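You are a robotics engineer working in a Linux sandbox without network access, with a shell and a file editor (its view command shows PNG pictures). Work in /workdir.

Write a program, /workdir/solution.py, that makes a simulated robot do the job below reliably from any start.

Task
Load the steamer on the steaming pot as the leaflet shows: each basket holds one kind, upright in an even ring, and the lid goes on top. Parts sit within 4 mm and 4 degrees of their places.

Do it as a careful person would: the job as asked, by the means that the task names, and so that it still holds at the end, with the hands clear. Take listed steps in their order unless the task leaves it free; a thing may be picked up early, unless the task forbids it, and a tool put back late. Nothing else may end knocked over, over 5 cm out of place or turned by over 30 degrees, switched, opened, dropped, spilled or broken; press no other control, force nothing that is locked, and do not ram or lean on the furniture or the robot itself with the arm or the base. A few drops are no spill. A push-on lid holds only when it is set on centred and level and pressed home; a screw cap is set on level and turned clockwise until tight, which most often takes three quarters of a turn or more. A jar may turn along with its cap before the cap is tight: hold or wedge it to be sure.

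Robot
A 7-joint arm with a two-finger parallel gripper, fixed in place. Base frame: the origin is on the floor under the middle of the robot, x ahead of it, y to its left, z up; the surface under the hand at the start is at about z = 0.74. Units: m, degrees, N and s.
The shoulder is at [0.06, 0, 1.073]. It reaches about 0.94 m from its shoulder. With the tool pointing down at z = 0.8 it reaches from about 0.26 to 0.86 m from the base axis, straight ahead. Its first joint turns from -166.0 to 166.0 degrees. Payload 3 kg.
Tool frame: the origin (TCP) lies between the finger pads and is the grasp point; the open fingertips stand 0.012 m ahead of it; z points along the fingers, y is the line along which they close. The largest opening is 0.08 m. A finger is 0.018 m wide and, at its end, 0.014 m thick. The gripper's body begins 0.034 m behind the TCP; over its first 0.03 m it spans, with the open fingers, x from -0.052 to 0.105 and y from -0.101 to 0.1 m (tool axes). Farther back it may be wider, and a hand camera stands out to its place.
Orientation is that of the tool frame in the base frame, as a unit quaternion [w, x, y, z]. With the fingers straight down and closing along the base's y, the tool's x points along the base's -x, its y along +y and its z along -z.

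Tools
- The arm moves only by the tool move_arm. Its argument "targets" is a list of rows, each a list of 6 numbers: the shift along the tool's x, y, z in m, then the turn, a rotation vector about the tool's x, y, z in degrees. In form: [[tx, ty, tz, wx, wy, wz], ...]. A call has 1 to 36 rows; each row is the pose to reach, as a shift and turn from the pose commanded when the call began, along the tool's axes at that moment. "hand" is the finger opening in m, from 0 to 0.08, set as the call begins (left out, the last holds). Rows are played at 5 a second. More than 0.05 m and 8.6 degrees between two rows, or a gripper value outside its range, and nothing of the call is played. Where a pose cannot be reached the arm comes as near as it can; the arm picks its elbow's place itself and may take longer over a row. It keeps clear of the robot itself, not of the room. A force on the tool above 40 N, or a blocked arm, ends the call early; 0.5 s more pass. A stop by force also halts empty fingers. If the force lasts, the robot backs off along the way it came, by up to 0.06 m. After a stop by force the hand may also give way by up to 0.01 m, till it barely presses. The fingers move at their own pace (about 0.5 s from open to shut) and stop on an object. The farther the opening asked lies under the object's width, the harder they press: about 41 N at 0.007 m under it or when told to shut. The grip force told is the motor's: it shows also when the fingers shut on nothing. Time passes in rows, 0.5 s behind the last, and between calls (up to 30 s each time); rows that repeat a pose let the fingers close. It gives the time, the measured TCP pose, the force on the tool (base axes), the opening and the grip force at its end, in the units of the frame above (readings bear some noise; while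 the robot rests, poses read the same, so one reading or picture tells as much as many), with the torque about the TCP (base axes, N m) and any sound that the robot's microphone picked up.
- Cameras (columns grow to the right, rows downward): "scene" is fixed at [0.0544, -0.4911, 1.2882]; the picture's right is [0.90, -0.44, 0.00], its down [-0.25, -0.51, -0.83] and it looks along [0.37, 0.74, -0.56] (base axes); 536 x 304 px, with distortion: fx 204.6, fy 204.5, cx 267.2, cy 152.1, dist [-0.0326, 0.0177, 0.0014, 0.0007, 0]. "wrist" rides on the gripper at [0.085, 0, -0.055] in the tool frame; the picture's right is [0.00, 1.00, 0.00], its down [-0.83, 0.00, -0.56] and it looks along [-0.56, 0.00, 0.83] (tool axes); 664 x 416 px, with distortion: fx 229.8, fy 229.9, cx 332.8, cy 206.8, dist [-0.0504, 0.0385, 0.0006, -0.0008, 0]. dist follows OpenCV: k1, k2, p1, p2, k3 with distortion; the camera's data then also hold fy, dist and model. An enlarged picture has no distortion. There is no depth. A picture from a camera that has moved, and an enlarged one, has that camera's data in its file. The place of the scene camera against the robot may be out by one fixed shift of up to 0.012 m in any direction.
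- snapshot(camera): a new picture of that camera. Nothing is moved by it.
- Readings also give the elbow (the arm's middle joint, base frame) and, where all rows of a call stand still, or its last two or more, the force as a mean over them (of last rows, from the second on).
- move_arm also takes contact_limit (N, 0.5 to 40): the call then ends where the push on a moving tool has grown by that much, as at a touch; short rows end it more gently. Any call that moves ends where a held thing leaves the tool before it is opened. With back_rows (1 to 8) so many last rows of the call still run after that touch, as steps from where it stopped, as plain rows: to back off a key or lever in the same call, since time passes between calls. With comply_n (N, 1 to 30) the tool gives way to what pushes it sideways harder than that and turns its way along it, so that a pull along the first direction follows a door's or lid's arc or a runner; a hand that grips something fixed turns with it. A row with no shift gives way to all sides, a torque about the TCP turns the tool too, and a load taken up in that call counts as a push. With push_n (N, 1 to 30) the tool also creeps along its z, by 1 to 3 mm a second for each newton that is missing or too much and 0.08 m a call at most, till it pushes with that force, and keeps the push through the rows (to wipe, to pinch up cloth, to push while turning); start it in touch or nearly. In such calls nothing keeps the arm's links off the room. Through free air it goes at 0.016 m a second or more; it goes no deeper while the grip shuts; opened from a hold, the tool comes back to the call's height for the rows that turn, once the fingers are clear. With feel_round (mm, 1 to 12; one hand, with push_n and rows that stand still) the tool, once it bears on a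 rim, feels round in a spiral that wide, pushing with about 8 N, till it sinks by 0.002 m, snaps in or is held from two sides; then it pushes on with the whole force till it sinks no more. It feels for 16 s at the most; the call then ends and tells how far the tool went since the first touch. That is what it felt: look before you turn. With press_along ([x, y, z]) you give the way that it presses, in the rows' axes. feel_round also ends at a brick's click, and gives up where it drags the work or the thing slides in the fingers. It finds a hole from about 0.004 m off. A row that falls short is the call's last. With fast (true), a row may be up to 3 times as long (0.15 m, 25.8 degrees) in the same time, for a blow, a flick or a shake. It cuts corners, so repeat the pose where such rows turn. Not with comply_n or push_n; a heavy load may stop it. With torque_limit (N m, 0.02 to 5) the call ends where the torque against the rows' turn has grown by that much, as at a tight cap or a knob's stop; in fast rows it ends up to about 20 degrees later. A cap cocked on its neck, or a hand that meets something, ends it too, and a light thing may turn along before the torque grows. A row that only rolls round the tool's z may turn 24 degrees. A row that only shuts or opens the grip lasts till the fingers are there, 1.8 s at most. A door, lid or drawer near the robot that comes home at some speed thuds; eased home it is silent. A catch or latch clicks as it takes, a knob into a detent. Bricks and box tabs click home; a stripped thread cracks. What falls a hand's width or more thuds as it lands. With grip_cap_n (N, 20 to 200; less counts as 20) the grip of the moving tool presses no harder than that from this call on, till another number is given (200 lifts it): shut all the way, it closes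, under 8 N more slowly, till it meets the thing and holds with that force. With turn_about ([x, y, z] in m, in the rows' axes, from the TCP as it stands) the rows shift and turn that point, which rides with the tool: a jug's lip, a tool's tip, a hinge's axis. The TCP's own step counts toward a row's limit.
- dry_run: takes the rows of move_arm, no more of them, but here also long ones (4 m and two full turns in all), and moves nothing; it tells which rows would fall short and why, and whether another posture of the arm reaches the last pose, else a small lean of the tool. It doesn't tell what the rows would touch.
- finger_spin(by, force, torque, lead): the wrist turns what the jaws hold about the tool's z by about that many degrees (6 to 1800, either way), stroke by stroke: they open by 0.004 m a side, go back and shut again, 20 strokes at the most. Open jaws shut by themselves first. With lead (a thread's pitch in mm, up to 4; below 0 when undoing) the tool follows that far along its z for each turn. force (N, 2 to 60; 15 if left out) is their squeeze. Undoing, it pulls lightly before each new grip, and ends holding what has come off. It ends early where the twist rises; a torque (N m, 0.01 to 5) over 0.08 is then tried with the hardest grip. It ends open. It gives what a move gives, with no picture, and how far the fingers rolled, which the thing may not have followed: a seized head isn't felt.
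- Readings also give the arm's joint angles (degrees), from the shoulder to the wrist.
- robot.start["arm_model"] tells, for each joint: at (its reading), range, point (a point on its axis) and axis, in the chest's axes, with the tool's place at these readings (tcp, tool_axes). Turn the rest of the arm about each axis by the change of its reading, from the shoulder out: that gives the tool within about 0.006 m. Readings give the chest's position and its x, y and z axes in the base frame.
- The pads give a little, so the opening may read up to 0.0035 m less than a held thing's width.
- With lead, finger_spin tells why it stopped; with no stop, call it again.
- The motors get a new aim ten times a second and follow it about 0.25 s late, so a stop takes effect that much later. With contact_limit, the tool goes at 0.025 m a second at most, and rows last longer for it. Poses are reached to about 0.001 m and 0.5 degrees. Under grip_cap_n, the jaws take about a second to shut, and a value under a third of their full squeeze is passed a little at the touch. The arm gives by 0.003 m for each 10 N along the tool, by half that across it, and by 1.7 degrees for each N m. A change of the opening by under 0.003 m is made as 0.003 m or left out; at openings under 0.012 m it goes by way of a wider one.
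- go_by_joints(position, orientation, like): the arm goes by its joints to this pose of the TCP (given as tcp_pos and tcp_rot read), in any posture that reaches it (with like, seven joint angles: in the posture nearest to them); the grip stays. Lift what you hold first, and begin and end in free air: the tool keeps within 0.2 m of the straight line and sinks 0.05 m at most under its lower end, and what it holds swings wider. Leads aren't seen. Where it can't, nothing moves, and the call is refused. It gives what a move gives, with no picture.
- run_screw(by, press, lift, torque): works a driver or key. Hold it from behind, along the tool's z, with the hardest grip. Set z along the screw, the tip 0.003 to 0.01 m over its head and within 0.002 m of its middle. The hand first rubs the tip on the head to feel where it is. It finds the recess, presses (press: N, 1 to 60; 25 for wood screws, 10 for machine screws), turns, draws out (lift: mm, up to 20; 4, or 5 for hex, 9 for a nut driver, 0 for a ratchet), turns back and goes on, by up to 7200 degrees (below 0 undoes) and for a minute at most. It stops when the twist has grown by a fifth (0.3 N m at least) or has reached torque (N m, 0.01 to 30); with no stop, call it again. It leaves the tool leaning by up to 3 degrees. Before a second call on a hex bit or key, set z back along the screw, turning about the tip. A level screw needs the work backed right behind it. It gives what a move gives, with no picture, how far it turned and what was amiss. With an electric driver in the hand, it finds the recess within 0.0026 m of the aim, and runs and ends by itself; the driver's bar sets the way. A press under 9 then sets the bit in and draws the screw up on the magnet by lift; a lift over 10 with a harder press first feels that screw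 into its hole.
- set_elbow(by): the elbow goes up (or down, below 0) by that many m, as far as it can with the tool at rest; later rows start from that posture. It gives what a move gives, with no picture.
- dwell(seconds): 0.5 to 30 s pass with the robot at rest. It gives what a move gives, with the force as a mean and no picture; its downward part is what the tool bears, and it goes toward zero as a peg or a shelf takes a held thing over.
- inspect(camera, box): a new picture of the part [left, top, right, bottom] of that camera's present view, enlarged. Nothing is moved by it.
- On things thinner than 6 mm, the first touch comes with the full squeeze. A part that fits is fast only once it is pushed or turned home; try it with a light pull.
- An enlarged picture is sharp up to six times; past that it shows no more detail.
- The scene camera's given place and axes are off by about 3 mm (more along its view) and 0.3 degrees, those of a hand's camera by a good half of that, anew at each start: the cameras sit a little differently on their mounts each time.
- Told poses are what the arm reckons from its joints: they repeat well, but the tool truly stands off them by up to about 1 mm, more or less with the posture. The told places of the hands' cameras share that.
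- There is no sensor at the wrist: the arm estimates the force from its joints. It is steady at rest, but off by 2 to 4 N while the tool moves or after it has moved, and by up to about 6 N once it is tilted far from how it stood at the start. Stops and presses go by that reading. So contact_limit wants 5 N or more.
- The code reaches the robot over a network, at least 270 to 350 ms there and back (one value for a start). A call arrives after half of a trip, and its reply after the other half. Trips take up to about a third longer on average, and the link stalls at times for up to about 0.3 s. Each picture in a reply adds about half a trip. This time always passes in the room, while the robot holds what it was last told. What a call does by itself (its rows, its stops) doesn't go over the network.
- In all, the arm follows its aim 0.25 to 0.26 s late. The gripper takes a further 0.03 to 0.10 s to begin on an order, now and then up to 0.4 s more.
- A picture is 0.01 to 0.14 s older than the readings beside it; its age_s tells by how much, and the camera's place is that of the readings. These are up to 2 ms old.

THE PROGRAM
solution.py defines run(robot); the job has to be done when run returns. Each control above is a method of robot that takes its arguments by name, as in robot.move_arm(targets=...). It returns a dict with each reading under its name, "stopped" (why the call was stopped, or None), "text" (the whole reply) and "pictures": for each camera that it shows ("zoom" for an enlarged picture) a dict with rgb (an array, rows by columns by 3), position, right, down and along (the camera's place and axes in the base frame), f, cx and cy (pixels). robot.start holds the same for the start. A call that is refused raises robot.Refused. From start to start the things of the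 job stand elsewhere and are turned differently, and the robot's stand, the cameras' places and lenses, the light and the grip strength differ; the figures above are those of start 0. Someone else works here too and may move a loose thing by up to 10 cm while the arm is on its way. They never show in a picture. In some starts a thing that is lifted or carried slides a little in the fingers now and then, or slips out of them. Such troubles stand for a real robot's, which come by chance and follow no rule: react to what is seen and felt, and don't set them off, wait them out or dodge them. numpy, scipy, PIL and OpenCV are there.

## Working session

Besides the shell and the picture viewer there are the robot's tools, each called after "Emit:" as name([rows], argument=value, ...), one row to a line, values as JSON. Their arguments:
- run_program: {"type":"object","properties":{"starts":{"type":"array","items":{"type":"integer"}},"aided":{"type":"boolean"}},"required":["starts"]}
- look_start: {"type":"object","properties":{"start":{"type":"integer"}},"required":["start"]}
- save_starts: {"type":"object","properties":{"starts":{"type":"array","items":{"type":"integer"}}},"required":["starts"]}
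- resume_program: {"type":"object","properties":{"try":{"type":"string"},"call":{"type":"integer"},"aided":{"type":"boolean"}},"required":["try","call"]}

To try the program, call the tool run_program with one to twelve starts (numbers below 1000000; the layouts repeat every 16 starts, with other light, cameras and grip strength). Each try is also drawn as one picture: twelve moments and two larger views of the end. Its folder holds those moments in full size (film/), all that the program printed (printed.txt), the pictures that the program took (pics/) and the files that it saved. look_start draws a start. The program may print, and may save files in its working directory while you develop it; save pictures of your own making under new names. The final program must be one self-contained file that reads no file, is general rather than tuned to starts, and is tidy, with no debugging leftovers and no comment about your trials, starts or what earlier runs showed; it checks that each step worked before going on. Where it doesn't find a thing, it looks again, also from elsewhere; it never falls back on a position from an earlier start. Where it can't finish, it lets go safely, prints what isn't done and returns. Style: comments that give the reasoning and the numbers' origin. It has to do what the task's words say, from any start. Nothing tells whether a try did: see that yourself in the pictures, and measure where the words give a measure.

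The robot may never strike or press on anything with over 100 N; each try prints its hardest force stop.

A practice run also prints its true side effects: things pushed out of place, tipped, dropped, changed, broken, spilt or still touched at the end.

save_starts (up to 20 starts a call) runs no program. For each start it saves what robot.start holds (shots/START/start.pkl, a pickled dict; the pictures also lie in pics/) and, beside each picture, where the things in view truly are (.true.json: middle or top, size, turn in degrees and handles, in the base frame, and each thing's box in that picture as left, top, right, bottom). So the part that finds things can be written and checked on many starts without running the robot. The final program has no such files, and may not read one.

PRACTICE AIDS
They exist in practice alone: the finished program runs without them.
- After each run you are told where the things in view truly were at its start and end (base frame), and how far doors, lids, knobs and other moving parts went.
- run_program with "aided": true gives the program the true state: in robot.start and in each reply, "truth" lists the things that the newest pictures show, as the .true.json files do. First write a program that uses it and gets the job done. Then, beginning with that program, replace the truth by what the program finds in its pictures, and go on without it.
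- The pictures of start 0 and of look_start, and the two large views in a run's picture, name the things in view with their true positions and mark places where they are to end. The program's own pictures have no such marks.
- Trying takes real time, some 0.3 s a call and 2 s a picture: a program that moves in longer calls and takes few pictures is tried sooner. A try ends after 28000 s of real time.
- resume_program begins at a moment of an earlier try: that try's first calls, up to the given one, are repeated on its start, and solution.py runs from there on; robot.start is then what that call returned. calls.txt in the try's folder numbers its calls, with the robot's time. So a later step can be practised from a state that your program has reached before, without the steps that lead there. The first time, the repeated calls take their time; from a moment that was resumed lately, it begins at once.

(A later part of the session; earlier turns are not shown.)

View /workdir/work/a.png

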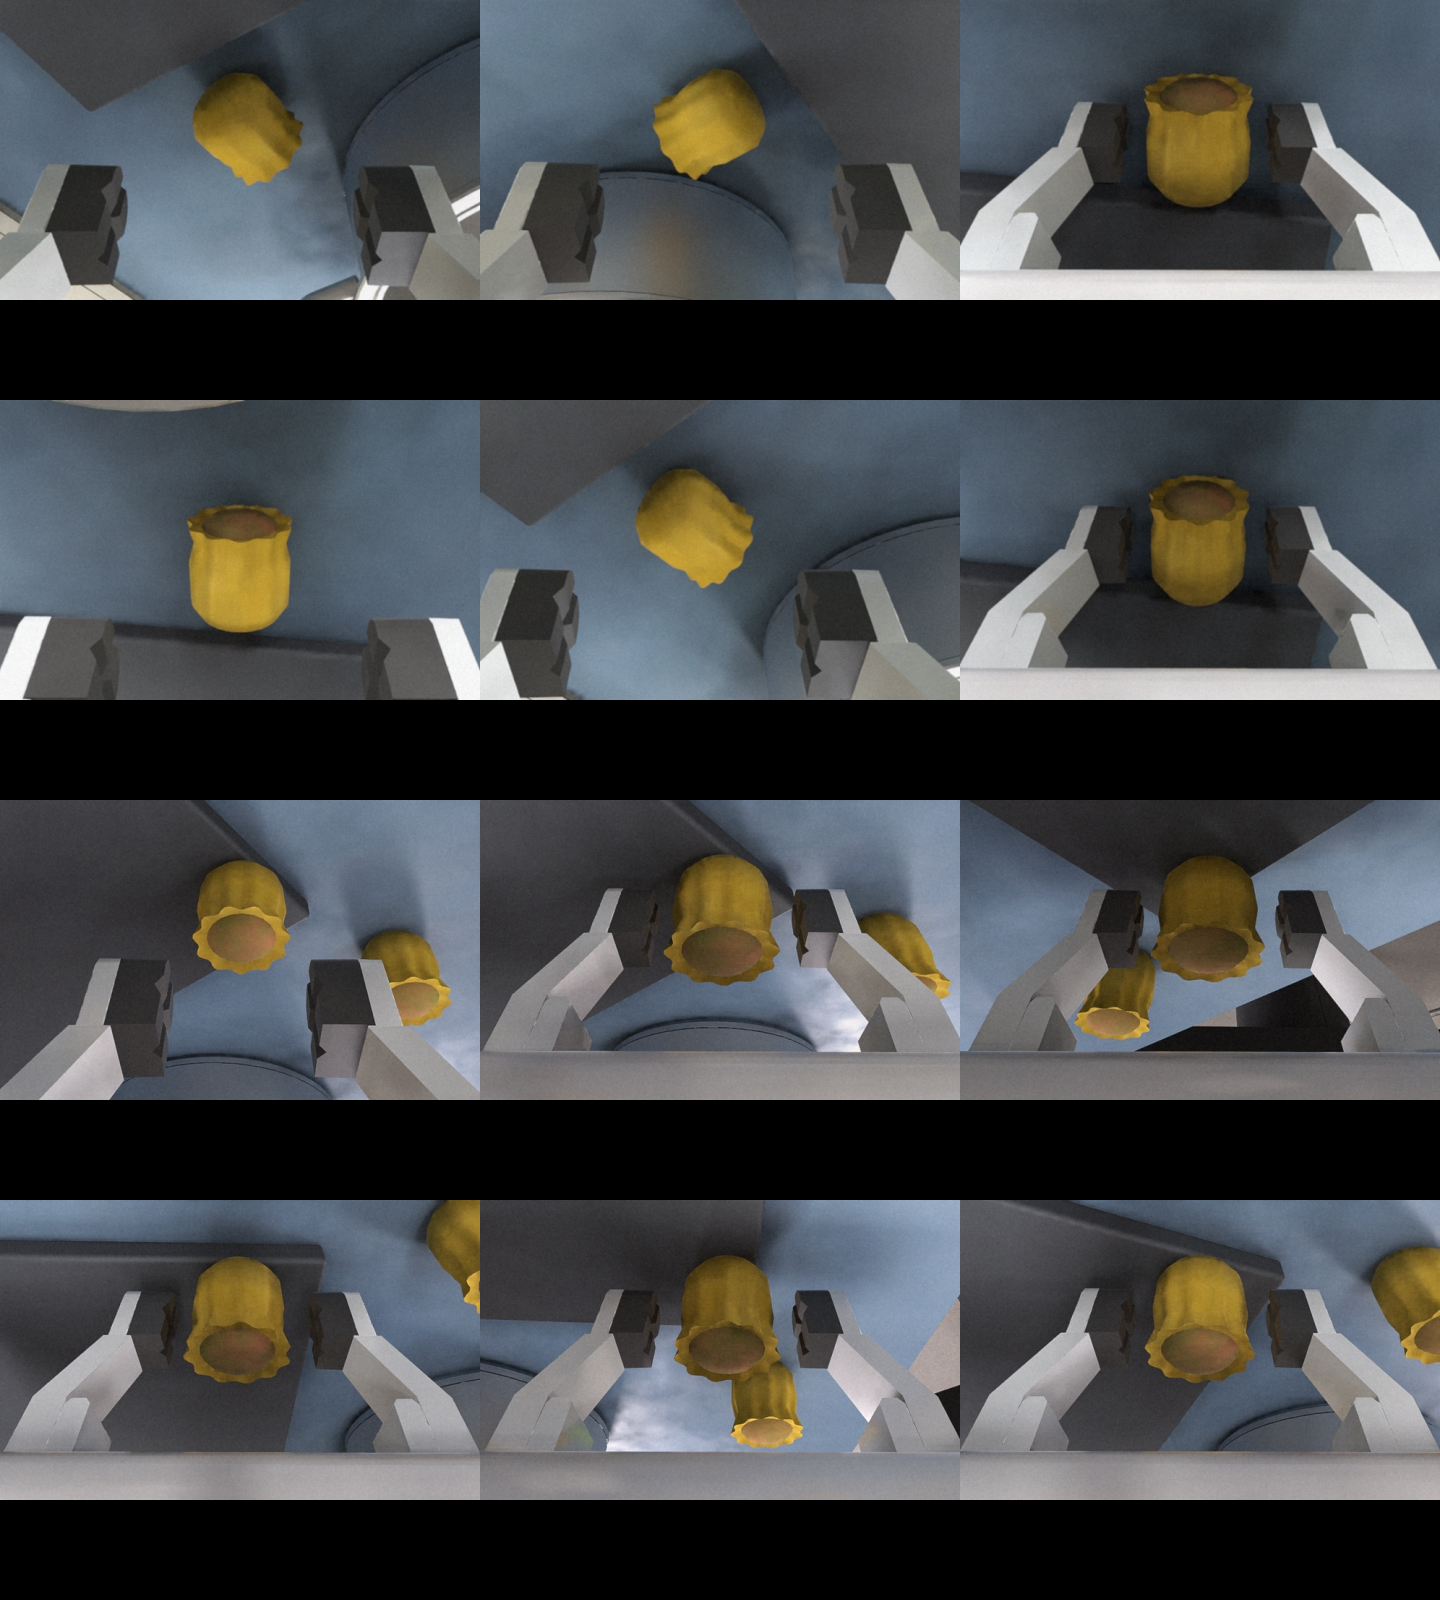

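```bash
cd /workdir && for d in runs/053_start53 runs/053_start55; do echo == $d; awk '/^#/{print "";print;next} /^W/{print;next} {printf "%s>%s %s/%s,%s,%s,%s | ", $2,$3,$(NF-2),$6,$8,$10,$12; if(++n%5==0)print ""}' $d/log.txt | cut -c1-230; done
```

```text
== runs/053_start53
80.00>33.77 33.77/,,, | 33.40>29.52 29.52/,,, | 29.40>34.36 34.36/,,, | 34.30>30.63 30.63/,,, | 30.40>35.52 35.52/,,, | 
35.40>30.20 30.20/,,, | 30.40>33.01 33.01/,,, | 33.40>29.38 29.38/,,, | 29.40>34.69 34.69/,,, | 34.30>29.55 29.55/,,, | 
29.40>34.00 34.00/,,, | 34.30>30.12 30.12/,,, | 30.40>35.04 35.04/,,, | 35.40>29.87 29.87/,,, | 29.40>34.93 34.93/,,, | 
35.40>29.85 29.85/,,, | 29.40>36.14 36.14/,,, | 36.40>30.93 30.93/,,, | 31.30>33.75 33.75/,,, | 34.30>29.78 29.78/,,, | 
29.40>34.47 34.47/,,, | 34.30>29.69 29.69/,,, | 29.40>36.22 36.22/,,, | 36.40>30.78 30.78/,,, | 30.40>35.45 35.45/,,, | 
35.40>29.64 29.64/,,, | 29.40>35.18 35.18/,,, | 35.40>29.94 29.94/,,, | 30.40>32.98 32.98/,,, | 33.40>29.21 29.21/,,, | 
29.40>35.11 35.11/,,, | 35.40>29.40 29.40/,,, | 29.40>35.98 35.98/,,, | 36.40>30.36 30.36/,,, | 30.40>34.81 34.81/,,, | 
34.30>30.29 30.29/,,, | 30.40>35.02 35.02/,,, | 35.40>30.03 30.03/,,, | 30.40>35.32 35.32/,,, | 35.40>30.72 30.72/,,, | 
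30.40>35.82 35.82/,,, | 35.40>30.78 30.78/,,, | 30.40>35.40 35.40/,,, | 35.40>30.66 30.66/,,, | 30.40>34.73 34.73/,,, | 
34.30>30.39 30.39/,,, | 30.40>34.09 34.09/,,, | 34.30>30.05 30.05/,,, | 30.40>32.80 32.80/,,, | 33.40>29.20 29.20/,,, | 
29.40>36.41 36.41/,,, | 36.40>30.40 30.40/,,, | 30.40>38.89 38.89/,,, | 38.40>30.80 30.80/,,, | 30.40>38.63 38.63/,,, | 
38.40>29.77 29.77/,,, | 30.40>37.90 37.90/,,, | 38.40>30.18 30.18/,,, | 30.40>34.39 34.39/,,, | 34.30>29.81 29.81/,,, | 
29.40>33.84 33.84/,,, | 33.40>29.34 29.34/,,, | 29.40>34.33 34.33/,,, | 34.30>30.21 30.21/,,, | 30.40>37.12 37.12/,,, | 
37.40>29.04 29.04/,,, | 29.40>35.18 35.18/,,, | 35.40>29.20 29.20/,,, | 29.40>36.89 36.89/,,, | 36.40>29.98 29.98/,,, | 
30.40>38.66 38.66/,,, | 38.40>30.01 30.01/,,, | 30.40>37.16 37.16/,,, | 37.40>30.50 30.50/,,, | 30.40>36.52 36.52/,,, | 
36.40>30.23 30.23/,,, | 30.40>35.68 35.68/,,, | 35.40>30.93 30.93/,,, | 31.30>36.93 36.93/,,, | 37.40>30.38 30.38/,,, | 
30.40>34.21 34.21/,,, | 34.30>29.08 29.08/,,, | 29.40>38.67 38.67/,,, | 38.40>30.85 30.85/,,, | 30.40>34.16 34.16/,,, | 
34.30>29.03 29.03/,,, | 29.40>37.07 37.07/,,, | 37.40>29.02 29.02/,,, | 29.40>33.04 33.04/,,, | 33.40>29.22 29.22/,,, | 
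29.40>36.92 36.92/,,, | 36.40>30.96 30.96/,,, | 31.30>33.41 33.41/,,, | 34.30>29.64 29.64/,,, | 29.40>35.29 35.29/,,, | 
35.40>29.78 29.78/,,, | 29.40>33.58 33.58/,,, | 33.40>30.05 30.05/,,, | 30.40>33.95 33.95/,,, | 34.30>29.30 29.30/,,, | 
29.40>35.04 35.04/,,, | 35.40>29.88 29.88/,,, | 30.40>35.30 35.30/,,, | 35.40>30.23 30.23/,,, | 30.40>39.61 39.61/,,, | 
39.40>30.82 30.82/,,, | 31.30>33.77 33.77/,,, | 34.30>29.12 29.12/,,, | 29.40>37.86 37.86/,,, | 37.40>30.13 30.13/,,, | 
30.40>33.64 33.64/,,, | 33.40>29.13 29.13/,,, | 29.40>37.09 37.09/,,, | 37.40>29.91 29.91/,,, | 30.40>39.08 39.08/,,, | 
39.40>30.81 30.81/,,, | 31.30>34.38 34.38/,,, | 34.30>30.59 30.59/,,, | 30.40>37.83 37.83/,,, | 37.40>30.95 30.95/,,, | 
31.30>34.07 34.07/,,, | 34.30>29.17 29.17/,,, | 29.40>35.86 35.86/,,, | 35.40>30.24 30.24/,,, | 30.40>37.82 37.82/,,, | 
37.40>29.89 29.89/,,, | 30.40>37.16 37.16/,,, | 37.40>30.65 30.65/,,, | 30.40>36.32 36.32/,,, | 36.40>30.58 30.58/,,, | 
30.40>37.78 37.78/,,, | 37.40>30.95 30.95/,,, | 31.30>34.68 34.68/,,, | 34.30>30.94 30.94/,,, | 31.30>37.34 37.34/,,, | 
37.40>30.77 30.77/,,, | 30.40>34.99 34.99/,,, | 35.40>30.43 30.43/,,, | 30.40>35.19 35.19/,,, | 35.40>30.10 30.10/,,, | 
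30.40>32.73 32.73/,,, | 33.40>29.21 29.21/,,, | 29.40>38.00 38.00/,,, | 38.40>30.81 30.81/,,, | 30.40>34.33 34.33/,,, | 
34.30>29.41 29.41/,,, | 29.40>37.93 37.93/,,, | 38.40>29.93 29.93/,,, | 30.40>38.06 38.06/,,, | 38.40>29.24 29.24/,,, | 
30.40>35.73 35.73/,,, | 35.40>30.89 30.89/,,, | 30.40>35.76 35.76/,,, | 35.40>30.28 30.28/,,, | 30.40>34.37 34.37/,,, | 
34.30>30.39 30.39/,,, | 30.40>36.68 36.68/,,, | 36.40>29.94 29.94/,,, | 30.40>37.56 37.56/,,, | 37.40>30.25 30.25/,,, | 
30.40>35.61 35.61/,,, | 35.40>30.78 30.78/,,, | 30.40>34.95 34.95/,,, | 35.40>29.31 29.31/,,, | 29.40>38.92 38.92/,,, | 
39.40>30.14 30.14/,,, | 31.30>37.98 37.98/,,, | 38.40>30.42 30.42/,,, | 30.40>35.92 35.92/,,, | 36.40>30.95 30.95/,,, | 
31.30>35.34 35.34/,,, | 35.40>29.52 29.52/,,, | 29.40>36.67 36.67/,,, | 36.40>29.59 29.59/,,, | 29.40>35.25 35.25/,,, | 
35.40>30.90 30.90/,,, | 30.40>37.26 37.26/,,, | 37.40>30.04 30.04/,,, | 30.40>38.51 38.51/,,, | 38.40>29.99 29.99/,,, | 
30.40>38.83 38.83/,,, | 38.40>30.47 30.47/,,, | 30.40>33.80 33.80/,,, | 33.40>29.22 29.22/,,, | 29.40>37.19 37.19/,,, | 
37.40>29.13 29.13/,,, | 29.40>34.50 34.50/,,, | 34.30>30.93 30.93/,,, | 31.30>38.08 38.08/,,, | 38.40>30.58 30.58/,,, | 
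30.40>35.80 35.80/,,, | 35.40>30.82 30.82/,,, | 30.40>35.24 35.24/,,, | 35.40>30.43 30.43/,,, | 30.40>36.75 36.75/,,, | 
36.40>29.15 29.15/,,, | 29.40>36.43 36.43/,,, | 36.40>29.08 29.08/,,, | 29.40>35.75 35.75/,,, | 35.40>29.57 29.57/,,, | 
29.40>35.62 35.62/,,, | 35.40>30.78 30.78/,,, | 30.40>35.39 35.39/,,, | 35.40>29.94 29.94/,,, | 30.40>35.49 35.49/,,, | 
35.40>29.38 29.38/,,, | 29.40>37.26 37.26/,,, | 37.40>29.36 29.36/,,, | 29.40>35.29 35.29/,,, | 35.40>30.23 30.23/,,, | 
30.40>33.24 33.24/,,, | 33.40>32.47 32.47/,,, | 33.40>34.43 34.43/,,, | 33.40>34.80 34.80/,,, | 33.40>31.99 31.99/,,, | 
33.40>30.47 30.47/,,, | 30.40>32.76 32.76/,,, | 33.40>36.14 36.14/,,, | 36.40>34.42 34.42/,,, | 33.40>31.32 31.32/,,, | 
30.40>30.00 30.00/,,, | 30.40>30.99 30.99/,,, | 30.40>33.33 33.33/,,, | 33.40>36.18 36.18/,,, | 36.40>39.33 39.33/,,, | 
39.40>37.87 37.87/,,, | 39.40>39.99 39.99/,,, | 39.40>39.02 39.02/,,, | 39.40>37.79 37.79/,,, | 39.40>36.79 36.79/,,, | 
36.40>34.24 34.24/,,, | 33.40>32.19 32.19/,,, | 33.40>30.84 30.84/,,, | 30.40>28.15 28.15/,,, | 27.40>24.62 24.62/,,, | 
24.40>24.51 24.51/,,, | 24.40>23.86 23.86/,,, | 24.40>22.62 22.62/,,, | 24.40>24.03 24.03/,,, | 24.40>23.52 23.52/,,, | 
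24.40>24.70 24.70/,,, | 24.40>26.06 26.06/,,, | 24.40>23.17 23.17/,,, | 24.40>24.63 24.63/,,, | 24.40>22.49 22.49/,,, | 
21.50>23.20 23.20/,,, | 21.50>21.59 21.59/,,, | 21.50>19.29 19.29/,,, | 18.40>35.00 35.00/,,, | 35.40>33.69 33.69/,,, | 
35.40>33.20 33.20/,,, | 32.40>80.00 80.00/,,, | 79.60>29.36 29.36/,,, | 29.40>80.00 80.00/,,, | 79.60>29.61 29.61/,,, | 
29.10>80.00 80.00/,,, | 80.00>30.65 30.65/,,, | 30.10>80.00 80.00/,,, | 80.00>29.91 29.91/,,, | 29.50>80.00 80.00/,,, | 
79.60>29.55 29.55/,,, | 29.30>80.00 80.00/,,, | 79.60>29.84 29.84/,,, | 30.30>80.00 80.00/,,, | 79.60>29.53 29.53/,,, | 
29.80>80.00 80.00/,,, | 80.00>30.47 30.47/,,, | 
== runs/053_start55
80.00>33.77 33.77/,,, | 34.30>29.52 29.52/,,, | 29.30>34.36 34.36/,,, | 34.30>30.63 30.63/,,, | 30.30>35.52 35.52/,,, | 
35.40>30.20 30.20/,,, | 30.30>33.01 33.01/,,, | 33.30>29.38 29.38/,,, | 29.30>34.69 34.69/,,, | 34.30>29.55 29.55/,,, | 
29.30>34.00 34.00/,,, | 34.30>30.12 30.12/,,, | 30.30>35.04 35.04/,,, | 35.40>29.87 29.87/,,, | 30.30>34.93 34.93/,,, | 
35.40>29.85 29.85/,,, | 30.30>36.14 36.14/,,, | 36.30>30.93 30.93/,,, | 31.30>33.75 33.75/,,, | 34.30>29.78 29.78/,,, | 
30.30>34.47 34.47/,,, | 34.30>29.69 29.69/,,, | 29.30>36.22 36.22/,,, | 36.30>30.78 30.78/,,, | 31.30>35.45 35.45/,,, | 
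35.40>29.64 29.64/,,, | 29.30>35.18 35.18/,,, | 35.40>29.94 29.94/,,, | 30.30>32.98 32.98/,,, | 33.30>29.21 29.21/,,, | 
29.30>35.11 35.11/,,, | 35.40>29.40 29.40/,,, | 29.30>35.98 35.98/,,, | 36.30>30.36 30.36/,,, | 30.30>34.81 34.81/,,, | 
35.40>30.29 30.29/,,, | 30.30>35.02 35.02/,,, | 35.40>30.03 30.03/,,, | 30.30>35.32 35.32/,,, | 35.40>30.72 30.72/,,, | 
30.30>35.82 35.82/,,, | 36.30>30.78 30.78/,,, | 31.30>35.40 35.40/,,, | 35.40>30.66 30.66/,,, | 30.30>34.73 34.73/,,, | 
34.30>30.39 30.39/,,, | 30.30>34.09 34.09/,,, | 34.30>30.05 30.05/,,, | 30.30>32.80 32.80/,,, | 33.30>29.20 29.20/,,, | 
29.30>36.41 36.41/,,, | 36.30>30.40 30.40/,,, | 30.30>38.89 38.89/,,, | 39.30>30.80 30.80/,,, | 31.30>38.63 38.63/,,, | 
38.40>29.77 29.77/,,, | 30.30>37.90 37.90/,,, | 38.40>30.18 30.18/,,, | 30.30>34.39 34.39/,,, | 34.30>29.81 29.81/,,, | 
30.30>33.84 33.84/,,, | 34.30>29.34 29.34/,,, | 29.30>34.33 34.33/,,, | 34.30>30.21 30.21/,,, | 30.30>37.12 37.12/,,, | 
37.30>29.04 29.04/,,, | 29.30>35.18 35.18/,,, | 35.40>29.20 29.20/,,, | 29.30>36.89 36.89/,,, | 37.30>29.98 29.98/,,, | 
30.30>38.66 38.66/,,, | 38.40>30.01 30.01/,,, | 30.30>37.16 37.16/,,, | 37.30>30.50 30.50/,,, | 30.30>36.52 36.52/,,, | 
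36.30>30.23 30.23/,,, | 30.30>35.68 35.68/,,, | 35.40>30.93 30.93/,,, | 31.30>36.93 36.93/,,, | 37.30>30.38 30.38/,,, | 
30.30>34.21 34.21/,,, | 34.30>29.08 29.08/,,, | 29.30>38.67 38.67/,,, | 38.40>30.85 30.85/,,, | 31.30>34.16 34.16/,,, | 
34.30>29.03 29.03/,,, | 29.30>37.07 37.07/,,, | 37.30>29.02 29.02/,,, | 29.30>33.04 33.04/,,, | 33.30>29.22 29.22/,,, | 
29.30>36.92 36.92/,,, | 37.30>30.96 30.96/,,, | 31.30>33.41 33.41/,,, | 34.30>29.64 29.64/,,, | 29.30>35.29 35.29/,,, | 
35.40>29.78 29.78/,,, | 30.30>33.58 33.58/,,, | 33.30>30.05 30.05/,,, | 30.30>33.95 33.95/,,, | 34.30>29.30 29.30/,,, | 
29.30>35.04 35.04/,,, | 35.40>29.88 29.88/,,, | 30.30>35.30 35.30/,,, | 35.40>30.23 30.23/,,, | 30.30>39.61 39.61/,,, | 
39.30>30.82 30.82/,,, | 31.30>33.77 33.77/,,, | 34.30>29.12 29.12/,,, | 29.30>37.86 37.86/,,, | 38.40>30.13 30.13/,,, | 
30.30>33.64 33.64/,,, | 33.30>29.13 29.13/,,, | 29.30>37.09 37.09/,,, | 37.30>29.91 29.91/,,, | 30.30>39.08 39.08/,,, | 
39.30>30.81 30.81/,,, | 31.30>34.38 34.38/,,, | 34.30>30.59 30.59/,,, | 30.30>37.83 37.83/,,, | 38.40>30.95 30.95/,,, | 
31.30>34.07 34.07/,,, | 34.30>29.17 29.17/,,, | 29.30>35.86 35.86/,,, | 36.30>30.24 30.24/,,, | 30.30>37.82 37.82/,,, | 
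38.40>29.89 29.89/,,, | 30.30>37.16 37.16/,,, | 37.30>30.65 30.65/,,, | 30.30>36.32 36.32/,,, | 36.30>30.58 30.58/,,, | 
30.30>37.78 37.78/,,, | 38.40>30.95 30.95/,,, | 31.30>34.68 34.68/,,, | 34.30>30.94 30.94/,,, | 31.30>37.34 37.34/,,, | 
37.30>30.77 30.77/,,, | 31.30>34.99 34.99/,,, | 35.40>30.43 30.43/,,, | 30.30>35.19 35.19/,,, | 35.40>30.10 30.10/,,, | 
30.30>32.73 32.73/,,, | 33.30>29.21 29.21/,,, | 29.30>38.00 38.00/,,, | 38.40>30.81 30.81/,,, | 31.30>34.33 34.33/,,, | 
34.30>29.41 29.41/,,, | 29.30>37.93 37.93/,,, | 38.40>29.93 29.93/,,, | 30.30>38.06 38.06/,,, | 38.40>29.24 29.24/,,, | 
29.30>35.73 35.73/,,, | 36.30>30.89 30.89/,,, | 31.30>35.76 35.76/,,, | 36.30>30.28 30.28/,,, | 30.30>34.37 34.37/,,, | 
34.30>30.39 30.39/,,, | 30.30>36.68 36.68/,,, | 36.30>29.94 29.94/,,, | 30.30>37.56 37.56/,,, | 37.30>30.25 30.25/,,, | 
30.30>35.61 35.61/,,, | 35.40>30.78 30.78/,,, | 31.30>34.95 34.95/,,, | 35.40>29.31 29.31/,,, | 29.30>38.92 38.92/,,, | 
39.30>30.14 30.14/,,, | 30.30>37.98 37.98/,,, | 38.40>30.42 30.42/,,, | 30.30>35.92 35.92/,,, | 36.30>30.95 30.95/,,, | 
31.30>35.34 35.34/,,, | 35.40>29.52 29.52/,,, | 29.30>36.67 36.67/,,, | 36.30>29.59 29.59/,,, | 29.30>35.25 35.25/,,, | 
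35.40>30.90 30.90/,,, | 31.30>37.26 37.26/,,, | 37.30>30.04 30.04/,,, | 30.30>38.51 38.51/,,, | 38.40>29.99 29.99/,,, | 
30.30>38.83 38.83/,,, | 39.30>30.47 30.47/,,, | 30.30>33.80 33.80/,,, | 34.30>29.22 29.22/,,, | 29.30>37.19 37.19/,,, | 
37.30>29.13 29.13/,,, | 29.30>34.50 34.50/,,, | 34.30>30.93 30.93/,,, | 31.30>38.08 38.08/,,, | 38.40>30.58 30.58/,,, | 
30.30>35.80 35.80/,,, | 36.30>30.82 30.82/,,, | 31.30>35.24 35.24/,,, | 35.40>30.43 30.43/,,, | 30.30>36.75 36.75/,,, | 
36.30>29.15 29.15/,,, | 29.30>36.43 36.43/,,, | 36.30>29.08 29.08/,,, | 29.30>35.75 35.75/,,, | 36.30>29.57 29.57/,,, | 
29.30>35.62 35.62/,,, | 35.40>30.78 30.78/,,, | 31.30>35.39 35.39/,,, | 35.40>29.94 29.94/,,, | 30.30>35.49 35.49/,,, | 
35.40>29.38 29.38/,,, | 29.30>37.26 37.26/,,, | 37.30>29.36 29.36/,,, | 29.30>35.29 35.29/,,, | 35.40>30.23 30.23/,,, | 
30.30>33.14 33.14/,,, | 33.30>32.37 32.37/,,, | 33.30>34.33 34.33/,,, | 33.30>34.70 34.70/,,, | 33.30>31.89 31.89/,,, | 
33.30>30.37 30.37/,,, | 30.30>32.66 32.66/,,, | 33.30>36.04 36.04/,,, | 36.30>34.32 34.32/,,, | 33.30>31.22 31.22/,,, | 
30.30>29.90 29.90/,,, | 30.30>30.89 30.89/,,, | 30.30>33.23 33.23/,,, | 33.30>36.08 36.08/,,, | 36.30>39.23 39.23/,,, | 
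39.30>37.77 37.77/,,, | 39.30>39.89 39.89/,,, | 39.30>38.92 38.92/,,, | 39.30>37.69 37.69/,,, | 39.30>36.69 36.69/,,, | 
36.30>34.14 34.14/,,, | 33.30>32.09 32.09/,,, | 33.30>30.74 30.74/,,, | 30.30>28.05 28.05/,,, | 27.30>24.52 24.52/,,, | 
24.30>24.41 24.41/,,, | 24.30>23.76 23.76/,,, | 24.30>22.52 22.52/,,, | 24.30>23.93 23.93/,,, | 24.30>23.42 23.42/,,, | 
24.30>24.60 24.60/,,, | 24.30>25.96 25.96/,,, | 24.30>23.07 23.07/,,, | 24.30>24.53 24.53/,,, | 24.30>22.39 22.39/,,, | 
21.30>23.00 23.00/,,, | 21.30>21.39 21.39/,,, | 21.30>19.09 19.09/,,, | 18.30>35.00 35.00/,,, | 35.40>33.69 33.69/,,, | 
35.40>33.20 33.20/,,, | 32.20>80.00 80.00/,,, | 80.00>29.36 29.36/,,, | 29.40>80.00 80.00/,,, | 80.00>29.61 29.61/,,, | 
29.10>80.00 80.00/,,, | 79.40>30.65 30.65/,,, | 31.10>80.00 80.00/,,, | 79.70>29.91 29.91/,,, | 30.20>80.00 80.00/,,, | 
80.00>29.55 29.55/,,, | 29.40>80.00 80.00/,,, | 80.00>29.84 29.84/,,, | 30.00>80.00 80.00/,,, | 80.00>29.53 29.53/,,, | 
29.30>80.00 80.00/,,, | 80.00>30.47 30.47/,,, | 
```

```bash
cd /workdir && for s in 101 91; do echo == $s; awk '/^#/{print;next}{printf "%s>%s|%s/%s  ", $2,$3,$(NF-2),$(NF-1); if(++n%14==0)print ""}' runs/054_start$s/log.txt | cut -c1-140; done; head -30 runs/054_start101/log.txt
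```

```text
== 101
# 0 [593. 318. 749.] yaw 22
34.7>30.70|30.8/0.1  33.7>29.70|29.8/0.5  33.8>29.80|29.8/0.9  33.0>29.00|28.9/0.0  33.0>29.00|28.9/0.2  33.0>29.00|28.9/0.1  33.0>29.00|28.
# 1 [593. 318. 749.] yaw 112
33.8>30.80|30.9/0.1  33.8>29.80|29.9/0.2  33.0>29.00|27.4/2.5  32.5>28.50|28.6/0.1  32.6>28.60|28.6/0.1  32.6>28.60|28.6/0.0  32.6>28.60|28.
# 0 [411.  38. 740.] yaw 117
34.7>30.70|30.6/0.3  33.7>29.70|29.8/0.6  32.8>28.80|28.2/2.5  33.2>29.20|28.9/0.2  33.0>29.00|28.9/0.1  33.0>29.00|28.9/0.1  33.0>29.00|28.
# 1 [411.  38. 740.] yaw 27
33.8>30.80|30.9/0.1  33.8>29.80|29.9/0.1  33.0>29.00|28.7/0.1  32.8>28.80|28.7/0.0  32.8>28.80|28.7/0.0  32.8>28.80|28.7/0.1  32.8>28.80|28.
# 0 [759. 169. 739.] yaw -62
34.8>30.80|30.9/0.0  33.8>29.80|28.6/2.7  33.5>29.50|28.4/2.3  33.3>29.30|28.4/2.3  32.5>28.50|27.5/3.1  32.5>28.50|27.5/3.6  32.5>28.50|27.
# 1 [759. 169. 739.] yaw 28
33.8>30.80|30.9/0.0  33.8>29.80|29.2/0.0  33.3>29.30|29.2/0.0  33.3>29.30|29.2/0.0  33.3>29.30|29.2/0.0  33.3>29.30|29.2/0.0  33.3>29.30|29.
== 91
# 0 [468. 142. 749.] yaw 55
34.5>30.50|30.6/0.1  33.5>29.50|28.2/2.7  33.1>29.10|27.9/1.9  32.9>28.90|27.8/3.2  32.8>28.80|27.7/3.0  32.8>28.80|29.0/1.0  33.0>29.00|27.
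# 1 [468. 142. 749.] yaw 145
34.8>30.80|30.8/0.1  33.8>29.80|29.9/0.9  33.0>29.00|29.3/0.0  33.3>29.30|29.3/0.1  33.3>29.30|29.3/0.1  33.3>29.30|29.3/0.1  33.3>29.30|29.
# 0 [749. 300. 739.] yaw 54
34.3>30.30|30.4/0.4  33.4>29.40|29.4/1.4  33.4>29.40|29.5/0.0  32.5>28.50|28.7/1.2  32.8>28.80|28.9/0.4  32.8>28.80|28.9/0.5  32.8>28.80|28.
# 1 [749. 300. 739.] yaw 144
34.8>30.80|30.8/0.1  33.8>29.80|29.9/0.1  32.9>28.90|29.0/0.2  33.0>29.00|29.1/0.7  33.1>29.10|29.3/0.5  33.1>29.10|29.3/0.5  33.3>29.30|29.
# 0 [396. 182. 739.] yaw 56
34.3>30.30|30.4/0.2  33.4>29.40|29.6/0.1  33.5>29.50|29.6/0.1  32.6>28.60|27.0/2.2  33.1>29.10|29.3/0.2  33.1>29.10|29.3/0.2  33.3>29.30|29.
# 0 [536.  -5. 739.] yaw -36
34.5>30.50|30.4/0.0  33.4>29.40|29.0/0.2  33.0>29.00|29.0/0.1  33.0>29.00|29.0/0.1  33.0>29.00|29.0/0.1  33.0>29.00|29.0/0.0  33.0>29.00|29.
# 1 [536.  -5. 739.] yaw 54
34.1>30.10|30.2/0.0  34.1>30.10|30.2/0.0  33.1>29.10|29.3/0.3  33.1>29.10|28.9/0.2  32.9>28.90|28.9/0.0  32.9>28.90|28.9/0.1  32.9>28.90|28.
# 0 [707. -50. 739.] yaw -36
33.9>29.90|28.3/1.8  33.4>29.40|27.9/2.8  33.0>29.00|27.8/2.7  32.8>28.80|27.7/2.1  32.8>28.80|28.9/1.1  32.9>28.90|27.6/2.4  32.5>28.50|27.
# 1 [707. -50. 739.] yaw 54
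33.9>29.90|30.0/0.5  34.1>30.10|30.0/0.3  33.0>29.00|29.3/0.1  33.3>29.30|29.3/0.0  33.3>29.30|29.3/0.1  33.3>29.30|29.3/0.1  33.3>29.30|29.
# 0 [593. 318. 749.] yaw 22
34.30 34.7 30.70 1.5 30.8 0.0 30.8 0.1 30.8 0.0 30.8 0.1 0
33.80 33.7 29.70 1.0 29.8 0.8 29.8 0.4 29.8 0.6 29.8 0.5 0
33.30 33.8 29.80 1.1 29.9 0.2 29.9 0.0 29.8 0.2 29.8 0.9 0
32.90 33.0 29.00 1.6 28.9 0.0 28.9 0.1 28.9 0.0 28.9 0.0 0
32.90 33.0 29.00 1.5 28.9 0.1 28.9 0.1 28.9 0.1 28.9 0.2 0
32.90 33.0 29.00 1.5 28.9 0.2 28.9 0.1 28.9 0.1 28.9 0.1 0
32.90 33.0 29.00 1.5 28.9 0.1 28.9 0.0 28.9 0.1 28.9 0.1 0
32.90 33.0 29.00 1.0 28.9 0.1 28.9 0.0 28.9 0.0 28.9 0.1 0
32.90 33.0 29.00 1.1 28.9 0.1 28.9 0.0 28.9 0.1 28.9 0.0 0
32.90 33.0 29.00 1.1 28.9 0.1 28.9 0.1 28.9 0.1 28.9 0.1 0
32.90 33.0 29.00 1.6 28.9 0.0 28.9 0.1 28.9 0.0 28.9 0.1 0
32.90 33.0 29.00 1.6 28.9 0.0 28.9 0.1 28.9 0.0 28.9 0.2 0
32.90 33.0 29.00 1.5 28.9 0.0 28.9 0.1 28.9 0.1 28.9 0.0 0
32.90 33.0 29.00 1.7 28.9 0.1 28.9 0.0 28.9 0.0 28.9 0.0 0
# 1 [593. 318. 749.] yaw 112
34.30 33.8 30.80 1.1 30.9 0.0 30.9 0.1 30.9 0.0 30.9 0.1 0
33.80 33.8 29.80 5.9 29.9 0.2 29.9 0.2 29.9 0.2 29.9 0.2 0
33.30 33.0 29.00 1.1 27.5 2.6 27.4 2.5 27.4 2.5 27.4 2.5 0
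32.90 32.5 28.50 1.2 28.4 0.6 28.6 0.1 28.6 0.0 28.6 0.1 0
32.90 32.6 28.60 1.5 28.6 0.0 28.6 0.0 28.6 0.0 28.6 0.1 0
32.90 32.6 28.60 1.5 28.6 0.0 28.6 0.1 28.6 0.2 28.6 0.0 0
32.90 32.6 28.60 1.6 28.6 0.0 28.6 0.2 28.6 0.0 28.6 0.1 0
32.90 32.6 28.60 1.5 28.6 0.0 28.6 0.1 28.6 0.2 28.6 0.1 0
32.90 32.6 28.60 1.5 28.6 0.2 28.6 0.0 28.6 0.0 28.6 0.1 0
32.90 32.6 28.60 1.0 28.6 0.1 28.6 0.1 28.6 0.1 28.6 0.1 0
32.90 32.6 28.60 1.1 28.6 0.0 28.6 0.1 28.6 0.2 28.6 0.1 0
32.90 32.6 28.60 1.6 28.6 0.0 28.6 0.0 28.6 0.1 28.6 0.0 0
32.90 32.6 28.60 1.5 28.6 0.1 28.6 0.0 28.6 0.1 28.6 0.1 0
32.90 32.6 28.60 1.5 28.6 0.1 28.6 0.0 28.6 0.1 28.6 0.1 0
```

```bash
cd /workdir && for s in 51 95 101 91 53 55; do echo == $s; awk '/^#/{print "";printf "%s: ",$2;next} /^W/{printf "\n   %s",$0;next} {if(n++<1000)printf "%s|%s/%s ", $3,$(NF-2),$(NF-1)}' runs/052_start$s/log.txt | cut -c1-175; echo; done | grep -v '^$' | sed 's/\[[^]]*\] None//' | head -90
```

```text
== 51
frill: 29.39|30.4/0.1 29.59|29.6/0.5 29.61|29.6/0.4 29.00|29.0/0.7 28.90|27.3/2.3 28.74|28.6/0.6 29.09|27.3/2.0 29.11|30.2/0.0 29.24|29.0/0.1 28.49|29.0/0.1 27.75|29.0/0.1 27.
low: 29.29|29.4/0.6 29.30|27.9/2.9 29.10|29.4/1.6 29.56|29.4/1.6 29.84|29.6/0.8 29.27|28.1/2.0 29.66|28.1/2.1 29.66|29.4/0.7 28.93|29.2/0.0 28.12|28.1/0.3 28.20|28.3/0.3 27.67
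wedge: 
   W 29.5 29.2 0.1 down 29.2 0.1 [ 1.2 -0.4 -0.3] stopped in row 5: the force on the tool changed by as much as was asked; the commanded pose now lies on the row's line, as fa
   W 29.0 29.4 0.1 down 29.4 0.0 [-0.4 -1.2  3.5] stopped in row 4: the force on the tool changed by as much as was asked; the commanded pose now lies on the row's line, as fa
   W 29.0 28.8 0.0 down 28.8 0.6 [0.1 0.3 2.9] stopped in row 5: the force on the tool changed by as much as was asked; the commanded pose now lies on the row's line, as far a
   W 28.5 29.0 0.1 down 29.0 0.4 [0.1 0.4 2.8] stopped in row 5: the force on the tool changed by as much as was asked; the commanded pose now lies on the row's line, as far a
   W 28.0 27.9 0.4 down 27.9 0.5 [-0.9 -2.5  2.1] stopped in row 3: the force on the tool changed by as much as was asked; the commanded pose now lies on the row's line, as fa
   W 29.5 29.8 0.4 down 30.2 1.0 [-1.2  0.   2.8] stopped in row 4: the force on the tool changed by as much as was asked; the commanded pose now lies on the row's line, as fa
skip: 
side: 29.27|27.9/2.1 29.19|29.2/1.1 29.22|27.9/2.1 29.23|29.2/0.9 29.56|29.4/0.8 29.32|27.9/2.1 29.55|28.3/2.0 29.66|29.4/0.5 29.58|28.3/1.7 29.36|27.9/2.7 29.14|29.2/1.3 29.1
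low: 29.33|29.2/0.9 29.23|28.1/1.8 29.45|29.4/0.9 29.79|29.6/0.8 29.62|30.0/0.0 29.15|29.2/0.1 28.02|27.5/0.0 26.90|26.7/0.1 26.69|26.7/0.8 26.45|26.5/0.1 26.16|26.5/0.0 25.71
== 95
frill: 29.39|29.3/0.7 29.37|29.3/1.0 29.11|30.4/0.1 28.70|28.5/0.9 28.54|28.9/1.4 28.63|27.4/2.1 28.97|27.4/2.0 28.99|27.4/2.7 29.13|29.3/1.4 29.29|30.4/0.1 28.85|27.4/2.7 29.
low: 29.29|29.6/0.0 28.69|28.9/0.8 28.35|27.0/1.6 28.62|28.9/0.0 28.32|28.1/0.9 27.87|26.2/2.2 28.27|28.5/0.8 28.41|28.5/0.5 27.56|27.7/0.8 27.56|26.2/2.5 28.04|28.1/0.8 27.79
wedge: 
   W 29.5 29.6 0.1 down 29.6 0.1 [-1.7 -1.  -0.4] stopped in row 5: the force on the tool changed by as much as was asked; the commanded pose now lies on the row's line, as fa
   W 29.0 29.3 0.0 down 29.3 0.1 [-0.9  0.8  3.5] stopped in row 4: the force on the tool changed by as much as was asked; the commanded pose now lies on the row's line, as fa
   W 29.0 29.3 0.1 down 29.3 0.1 [ 0.1 -0.2  1.1] stopped in row 4: the force on the tool changed by as much as was asked; the commanded pose now lies on the row's line, as fa
   W 28.5 28.1 0.2 down 28.1 0.0 [0.4 0.5 1.1] stopped in row 4: the force on the tool changed by as much as was asked; the commanded pose now lies on the row's line, as far a
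   W 28.0 28.1 0.1 down 28.5 0.3 [-1.3  2.   4. ] stopped in row 5: the force on the tool changed by as much as was asked; the commanded pose now lies on the row's line, as fa
   W 29.5 30.0 0.0 down 30.0 0.1 [-1.  -0.4  0.8] stopped in row 4: the force on the tool changed by as much as was asked; the commanded pose now lies on the row's line, as fa
side: 29.27|28.5/1.6 29.19|29.6/0.1 28.56|28.5/0.3 28.33|27.0/1.7 28.69|28.9/0.7 28.44|26.6/2.0 28.68|28.9/0.9 28.67|28.9/0.3 28.73|28.9/0.6 28.64|29.6/0.1 28.36|26.6/2.7 28.1
== 101
wedge: 
   W 29.5 29.8 0.0 down 29.8 0.8 [-1.1  1.3  0.7] stopped in row 5: the force on the tool changed by as much as was asked; the commanded pose now lies on the row's line, as fa
   W 29.0 28.7 0.1 down 28.7 0.2 [ 0.  -1.8  4.1] stopped in row 5: the force on the tool changed by as much as was asked; the commanded pose now lies on the row's line, as fa
   W 29.0 28.7 0.2 down 28.7 0.1 [0.4 1.  2.5] stopped in row 4: the force on the tool changed by as much as was asked; the commanded pose now lies on the row's line, as far a
   W 28.5 28.9 0.1 down 29.1 1.3 [0.  0.6 0.9] stopped in row 3: the force on the tool changed by as much as was asked; the commanded pose now lies on the row's line, as far a
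   W 28.0 27.9 0.1 down 28.1 0.3 [-0.4 -1.6  2.8] stopped in row 3: the force on the tool changed by as much as was asked; the commanded pose now lies on the row's line, as fa
   W 29.5 29.9 0.0 down 29.9 0.0  29.9 0.1 29.9 0.0 29.9 0.0 up 29.9 0.0 29.9 0.0 29.9 0.1 back 29.9 0.0
frill: 29.39|29.2/0.8 29.66|29.6/0.7 29.59|29.8/1.0 29.30|28.1/2.2 29.52|28.2/2.5 29.36|29.4/1.1 29.80|29.6/0.9 29.77|29.8/0.7 29.92|29.9/0.6 29.76|29.8/0.0 28.71|28.9/0.4 28.
low: 29.29|29.2/0.7 29.13|28.9/0.0 28.03|28.1/0.6 27.88|27.9/0.0 27.43|27.9/0.0 26.76|26.9/0.1 26.40|26.9/0.1 26.12|25.8/0.0 25.25|25.3/0.8 25.25|25.5/0.1 25.73|25.5/0.0 24.68
== 91
wedge: 
   W 29.5 29.4 0.0 down 29.6 0.0 [ 0.3 -0.8  3. ] stopped in row 5: the force on the tool changed by as much as was asked; the commanded pose now lies on the row's line, as fa
   W 29.0 28.6 0.1 down 28.6 0.0 [-0.2 -0.5  0.3] stopped in row 3: the force on the tool changed by as much as was asked; the commanded pose now lies on the row's line, as fa
   W 29.0 29.3 0.1 down 29.3 0.1 [0.1 0.  2.3] stopped in row 5: the force on the tool changed by as much as was asked; the commanded pose now lies on the row's line, as far a
   W 28.5 28.7 0.0 down 28.7 0.1 [-1.2 -1.   2.8] stopped in row 3: the force on the tool changed by as much as was asked; the commanded pose now lies on the row's line, as fa
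   W 28.0 28.2 0.0 down 28.2 0.0 [-0.4 -0.1  2.5] stopped in row 4: the force on the tool changed by as much as was asked; the commanded pose now lies on the row's line, as fa
   W 29.5 29.3 0.0 down 29.3 0.1 [ 0.7 -0.3  1.6] stopped in row 5: the force on the tool changed by as much as was asked; the commanded pose now lies on the row's line, as fa
frill: 29.39|29.4/0.5 29.49|29.6/1.2 29.51|29.8/0.3 29.25|30.6/0.0 29.40|29.8/1.1 29.45|29.9/1.2 29.96|30.0/0.1 29.48|29.3/1.3 29.61|29.6/1.6 29.63|29.8/1.5 29.63|29.9/0.5 29.
low: 29.29|27.6/2.2 29.33|29.3/0.1 28.49|28.5/0.6 28.58|28.7/0.9 28.74|28.9/0.1 27.97|28.1/1.3 28.56|28.3/1.0 28.64|28.5/0.5 27.96|27.9/1.3 27.89|28.1/0.6 28.29|28.3/1.1 28.14
wedge: 
   W 29.5 29.3 0.0 down 29.3 0.5 [-0.6  0.6  2.5] stopped in row 5: the force on the tool changed by as much as was asked; the commanded pose now lies on the row's line, as fa
   W 29.0 29.4 0.0 down 29.5 0.6 [ 0.7 -1.   2.1] stopped in row 5: the force on the tool changed by as much as was asked; the commanded pose now lies on the row's line, as fa
   W 29.0 28.6 0.1 down 28.6 0.0 [1.1 0.4 1.4] stopped in row 5: the force on the tool changed by as much as was asked; the commanded pose now lies on the row's line, as far a
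   W 28.5 28.2 0.0 down 28.1 0.0 [0.9 1.  3.2] stopped in row 5: the force on the tool changed by as much as was asked; the commanded pose now lies on the row's line, as far a
   W 28.0 28.3 0.1 down 28.3 0.0 [-0.8  0.5  1.8] stopped in row 3: the force on the tool changed by as much as was asked; the commanded pose now lies on the row's line, as fa
   W 29.5 29.6 0.0 down 29.6 0.0 [-0.6 -0.7  0.8] stopped in row 4: the force on the tool changed by as much as was asked; the commanded pose now lies on the row's line, as fa
skip: 
side: 29.27|27.9/2.6 29.19|29.3/1.1 29.17|27.8/2.5 29.17|29.1/1.4 29.56|29.4/1.2 29.32|27.9/2.1 29.55|27.8/1.2 29.66|29.8/0.2 29.59|30.0/0.8 29.60|30.0/0.0 29.10|29.1/0.3 28.6
== 53
wedge: 
   W 29.5 29.7 0.0 down 29.7 0.3 [-0.1 -0.4 -0.2] stopped in row 5: the force on the tool changed by as much as was asked; the commanded pose now lies on the row's line, as fa
   W 29.0 29.0 0.1 down 29.0 0.2 [-0.9  0.   4.1] stopped in row 4: the force on the tool changed by as much as was asked; the commanded pose now lies on the row's line, as fa
   W 29.0 28.5 0.2 down 28.5 0.0  28.5 0.1 28.5 0.1 28.5 0.1 up 28.5 0.0 28.5 0.3 28.5 0.0 back 28.5 0.1
   W 28.5 28.5 0.1 down 28.5 0.0  28.5 0.0 28.5 0.0 28.5 0.0 up 28.5 0.0 28.5 0.1 28.5 0.1 back 28.5 0.0
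   W 28.0 27.4 0.1 down 27.4 0.1  27.4 0.0 27.4 0.0 27.4 0.0 up 27.4 0.0 27.4 0.0 27.4 0.0 back 27.4 0.2
   W 29.5 29.5 0.1 down 29.5 0.1  29.5 0.0 29.5 0.0 29.5 0.1 up 29.5 0.1 29.5 0.0 29.5 0.0 back 29.5 0.3
frill: 29.39|29.8/0.2 29.32|29.0/0.3 28.92|27.4/1.4 28.50|28.6/1.1 28.63|27.3/1.6 28.47|28.6/1.4 28.85|29.0/1.0 28.96|29.1/0.5 29.00|27.4/1.3 28.94|29.3/0.5 28.51|28.5/0.4 28.
low: 29.29|29.3/1.0 29.20|27.8/1.8 29.01|29.1/0.5 29.15|29.3/0.3 29.17|27.8/2.3 28.74|27.4/2.6 29.14|27.8/2.2 29.14|29.0/1.2 28.72|29.0/0.7 28.43|28.3/1.0 28.73|28.6/1.1 28.45
== 55
low: 29.39|29.6/0.4 29.64|29.9/1.1 29.61|29.6/0.1 28.61|29.1/1.0 28.73|29.1/1.0 28.45|28.5/0.6 28.55|28.9/0.4 28.57|27.3/1.9 28.70|28.7/0.4 28.45|29.6/0.0 28.02|28.2/1.1 28.35
wedge: 
   W 29.5 29.8 0.0 down 30.0 0.3 [0.  0.6 3.2] stopped in row 5: the force on the tool changed by as much as was asked; the commanded pose now lies on the row's line, as far a
   W 29.0 29.1 0.0 down 29.1 0.0 [-1.4 -1.6  1.7] stopped in row 4: the force on the tool changed by as much as was asked; the commanded pose now lies on the row's line, as fa
   W 29.0 29.3 0.1 down 29.3 0.0 [-0.6 -0.3  2.7] stopped in row 4: the force on the tool changed by as much as was asked; the commanded pose now lies on the row's line, as fa
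   W 28.5 28.5 0.0 down 28.6 0.0 [-2.1 -0.2  2.8] stopped in row 6: the force on the tool changed by as much as was asked; the commanded pose now lies on the row's line, as fa
   W 28.0 28.3 0.1 down 28.3 0.2 [ 0.2 -0.3  1.7] stopped in row 5: the force on the tool changed by as much as was asked; the commanded pose now lies on the row's line, as fa
   W 29.5 29.4 0.1 down 29.5 0.1 [0.5 0.6 3.7] stopped in row 5: the force on the tool changed by as much as was asked; the commanded pose now lies on the row's line, as far a
skip: 
frill: 29.29|29.9/1.4 29.52|29.9/0.2 28.95|29.9/1.2 29.22|29.6/2.1 29.51|29.9/0.6 29.23|29.9/2.1 29.62|29.9/0.5 29.66|30.0/0.1 28.81|29.9/1.9 28.80|29.6/1.7 29.78|29.9/0.3 29.
low: 29.27|29.3/1.1 29.16|29.4/0.2 28.88|28.9/0.8 28.80|29.1/0.6 28.94|29.3/0.7 28.69|28.7/0.6 28.73|29.0/0.8 28.80|29.1/1.0 29.08|29.3/0.7 28.78|29.3/0.9 28.71|29.3/0.1 28.27
wedge: 
   W 29.5 29.4 0.1 down 29.5 0.1 [-0.6 -0.2  2.2] stopped in row 4: the force on the tool changed by as much as was asked; the commanded pose now lies on the row's line, as fa
   W 29.0 29.3 0.0 down 29.3 0.0 [ 1.3 -0.5  3.4] stopped in row 6: the force on the tool changed by as much as was asked; the commanded pose now lies on the row's line, as fa
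   W 29.0 29.3 0.0 down 29.5 0.4 [-0.9  0.8  1.7] stopped in row 5: the force on the tool changed by as much as was asked; the commanded pose now lies on the row's line, as fa
   W 28.5 28.3 0.0 down 28.5 0.1 [-0.9  2.   4.6] stopped in row 5: the force on the tool changed by as much as was asked; the commanded pose now lies on the row's line, as fa
   W 28.0 28.3 0.0 down 28.3 0.0 [-0.1  0.1  2.5] stopped in row 3: the force on the tool changed by as much as was asked; the commanded pose now lies on the row's line, as fa
   W 29.5 29.6 0.0 down 29.6 0.3 [-0.3  0.1  2.5] stopped in row 5: the force on the tool changed by as much as was asked; the commanded pose now lies on the row's line, as fa
skip: 
```

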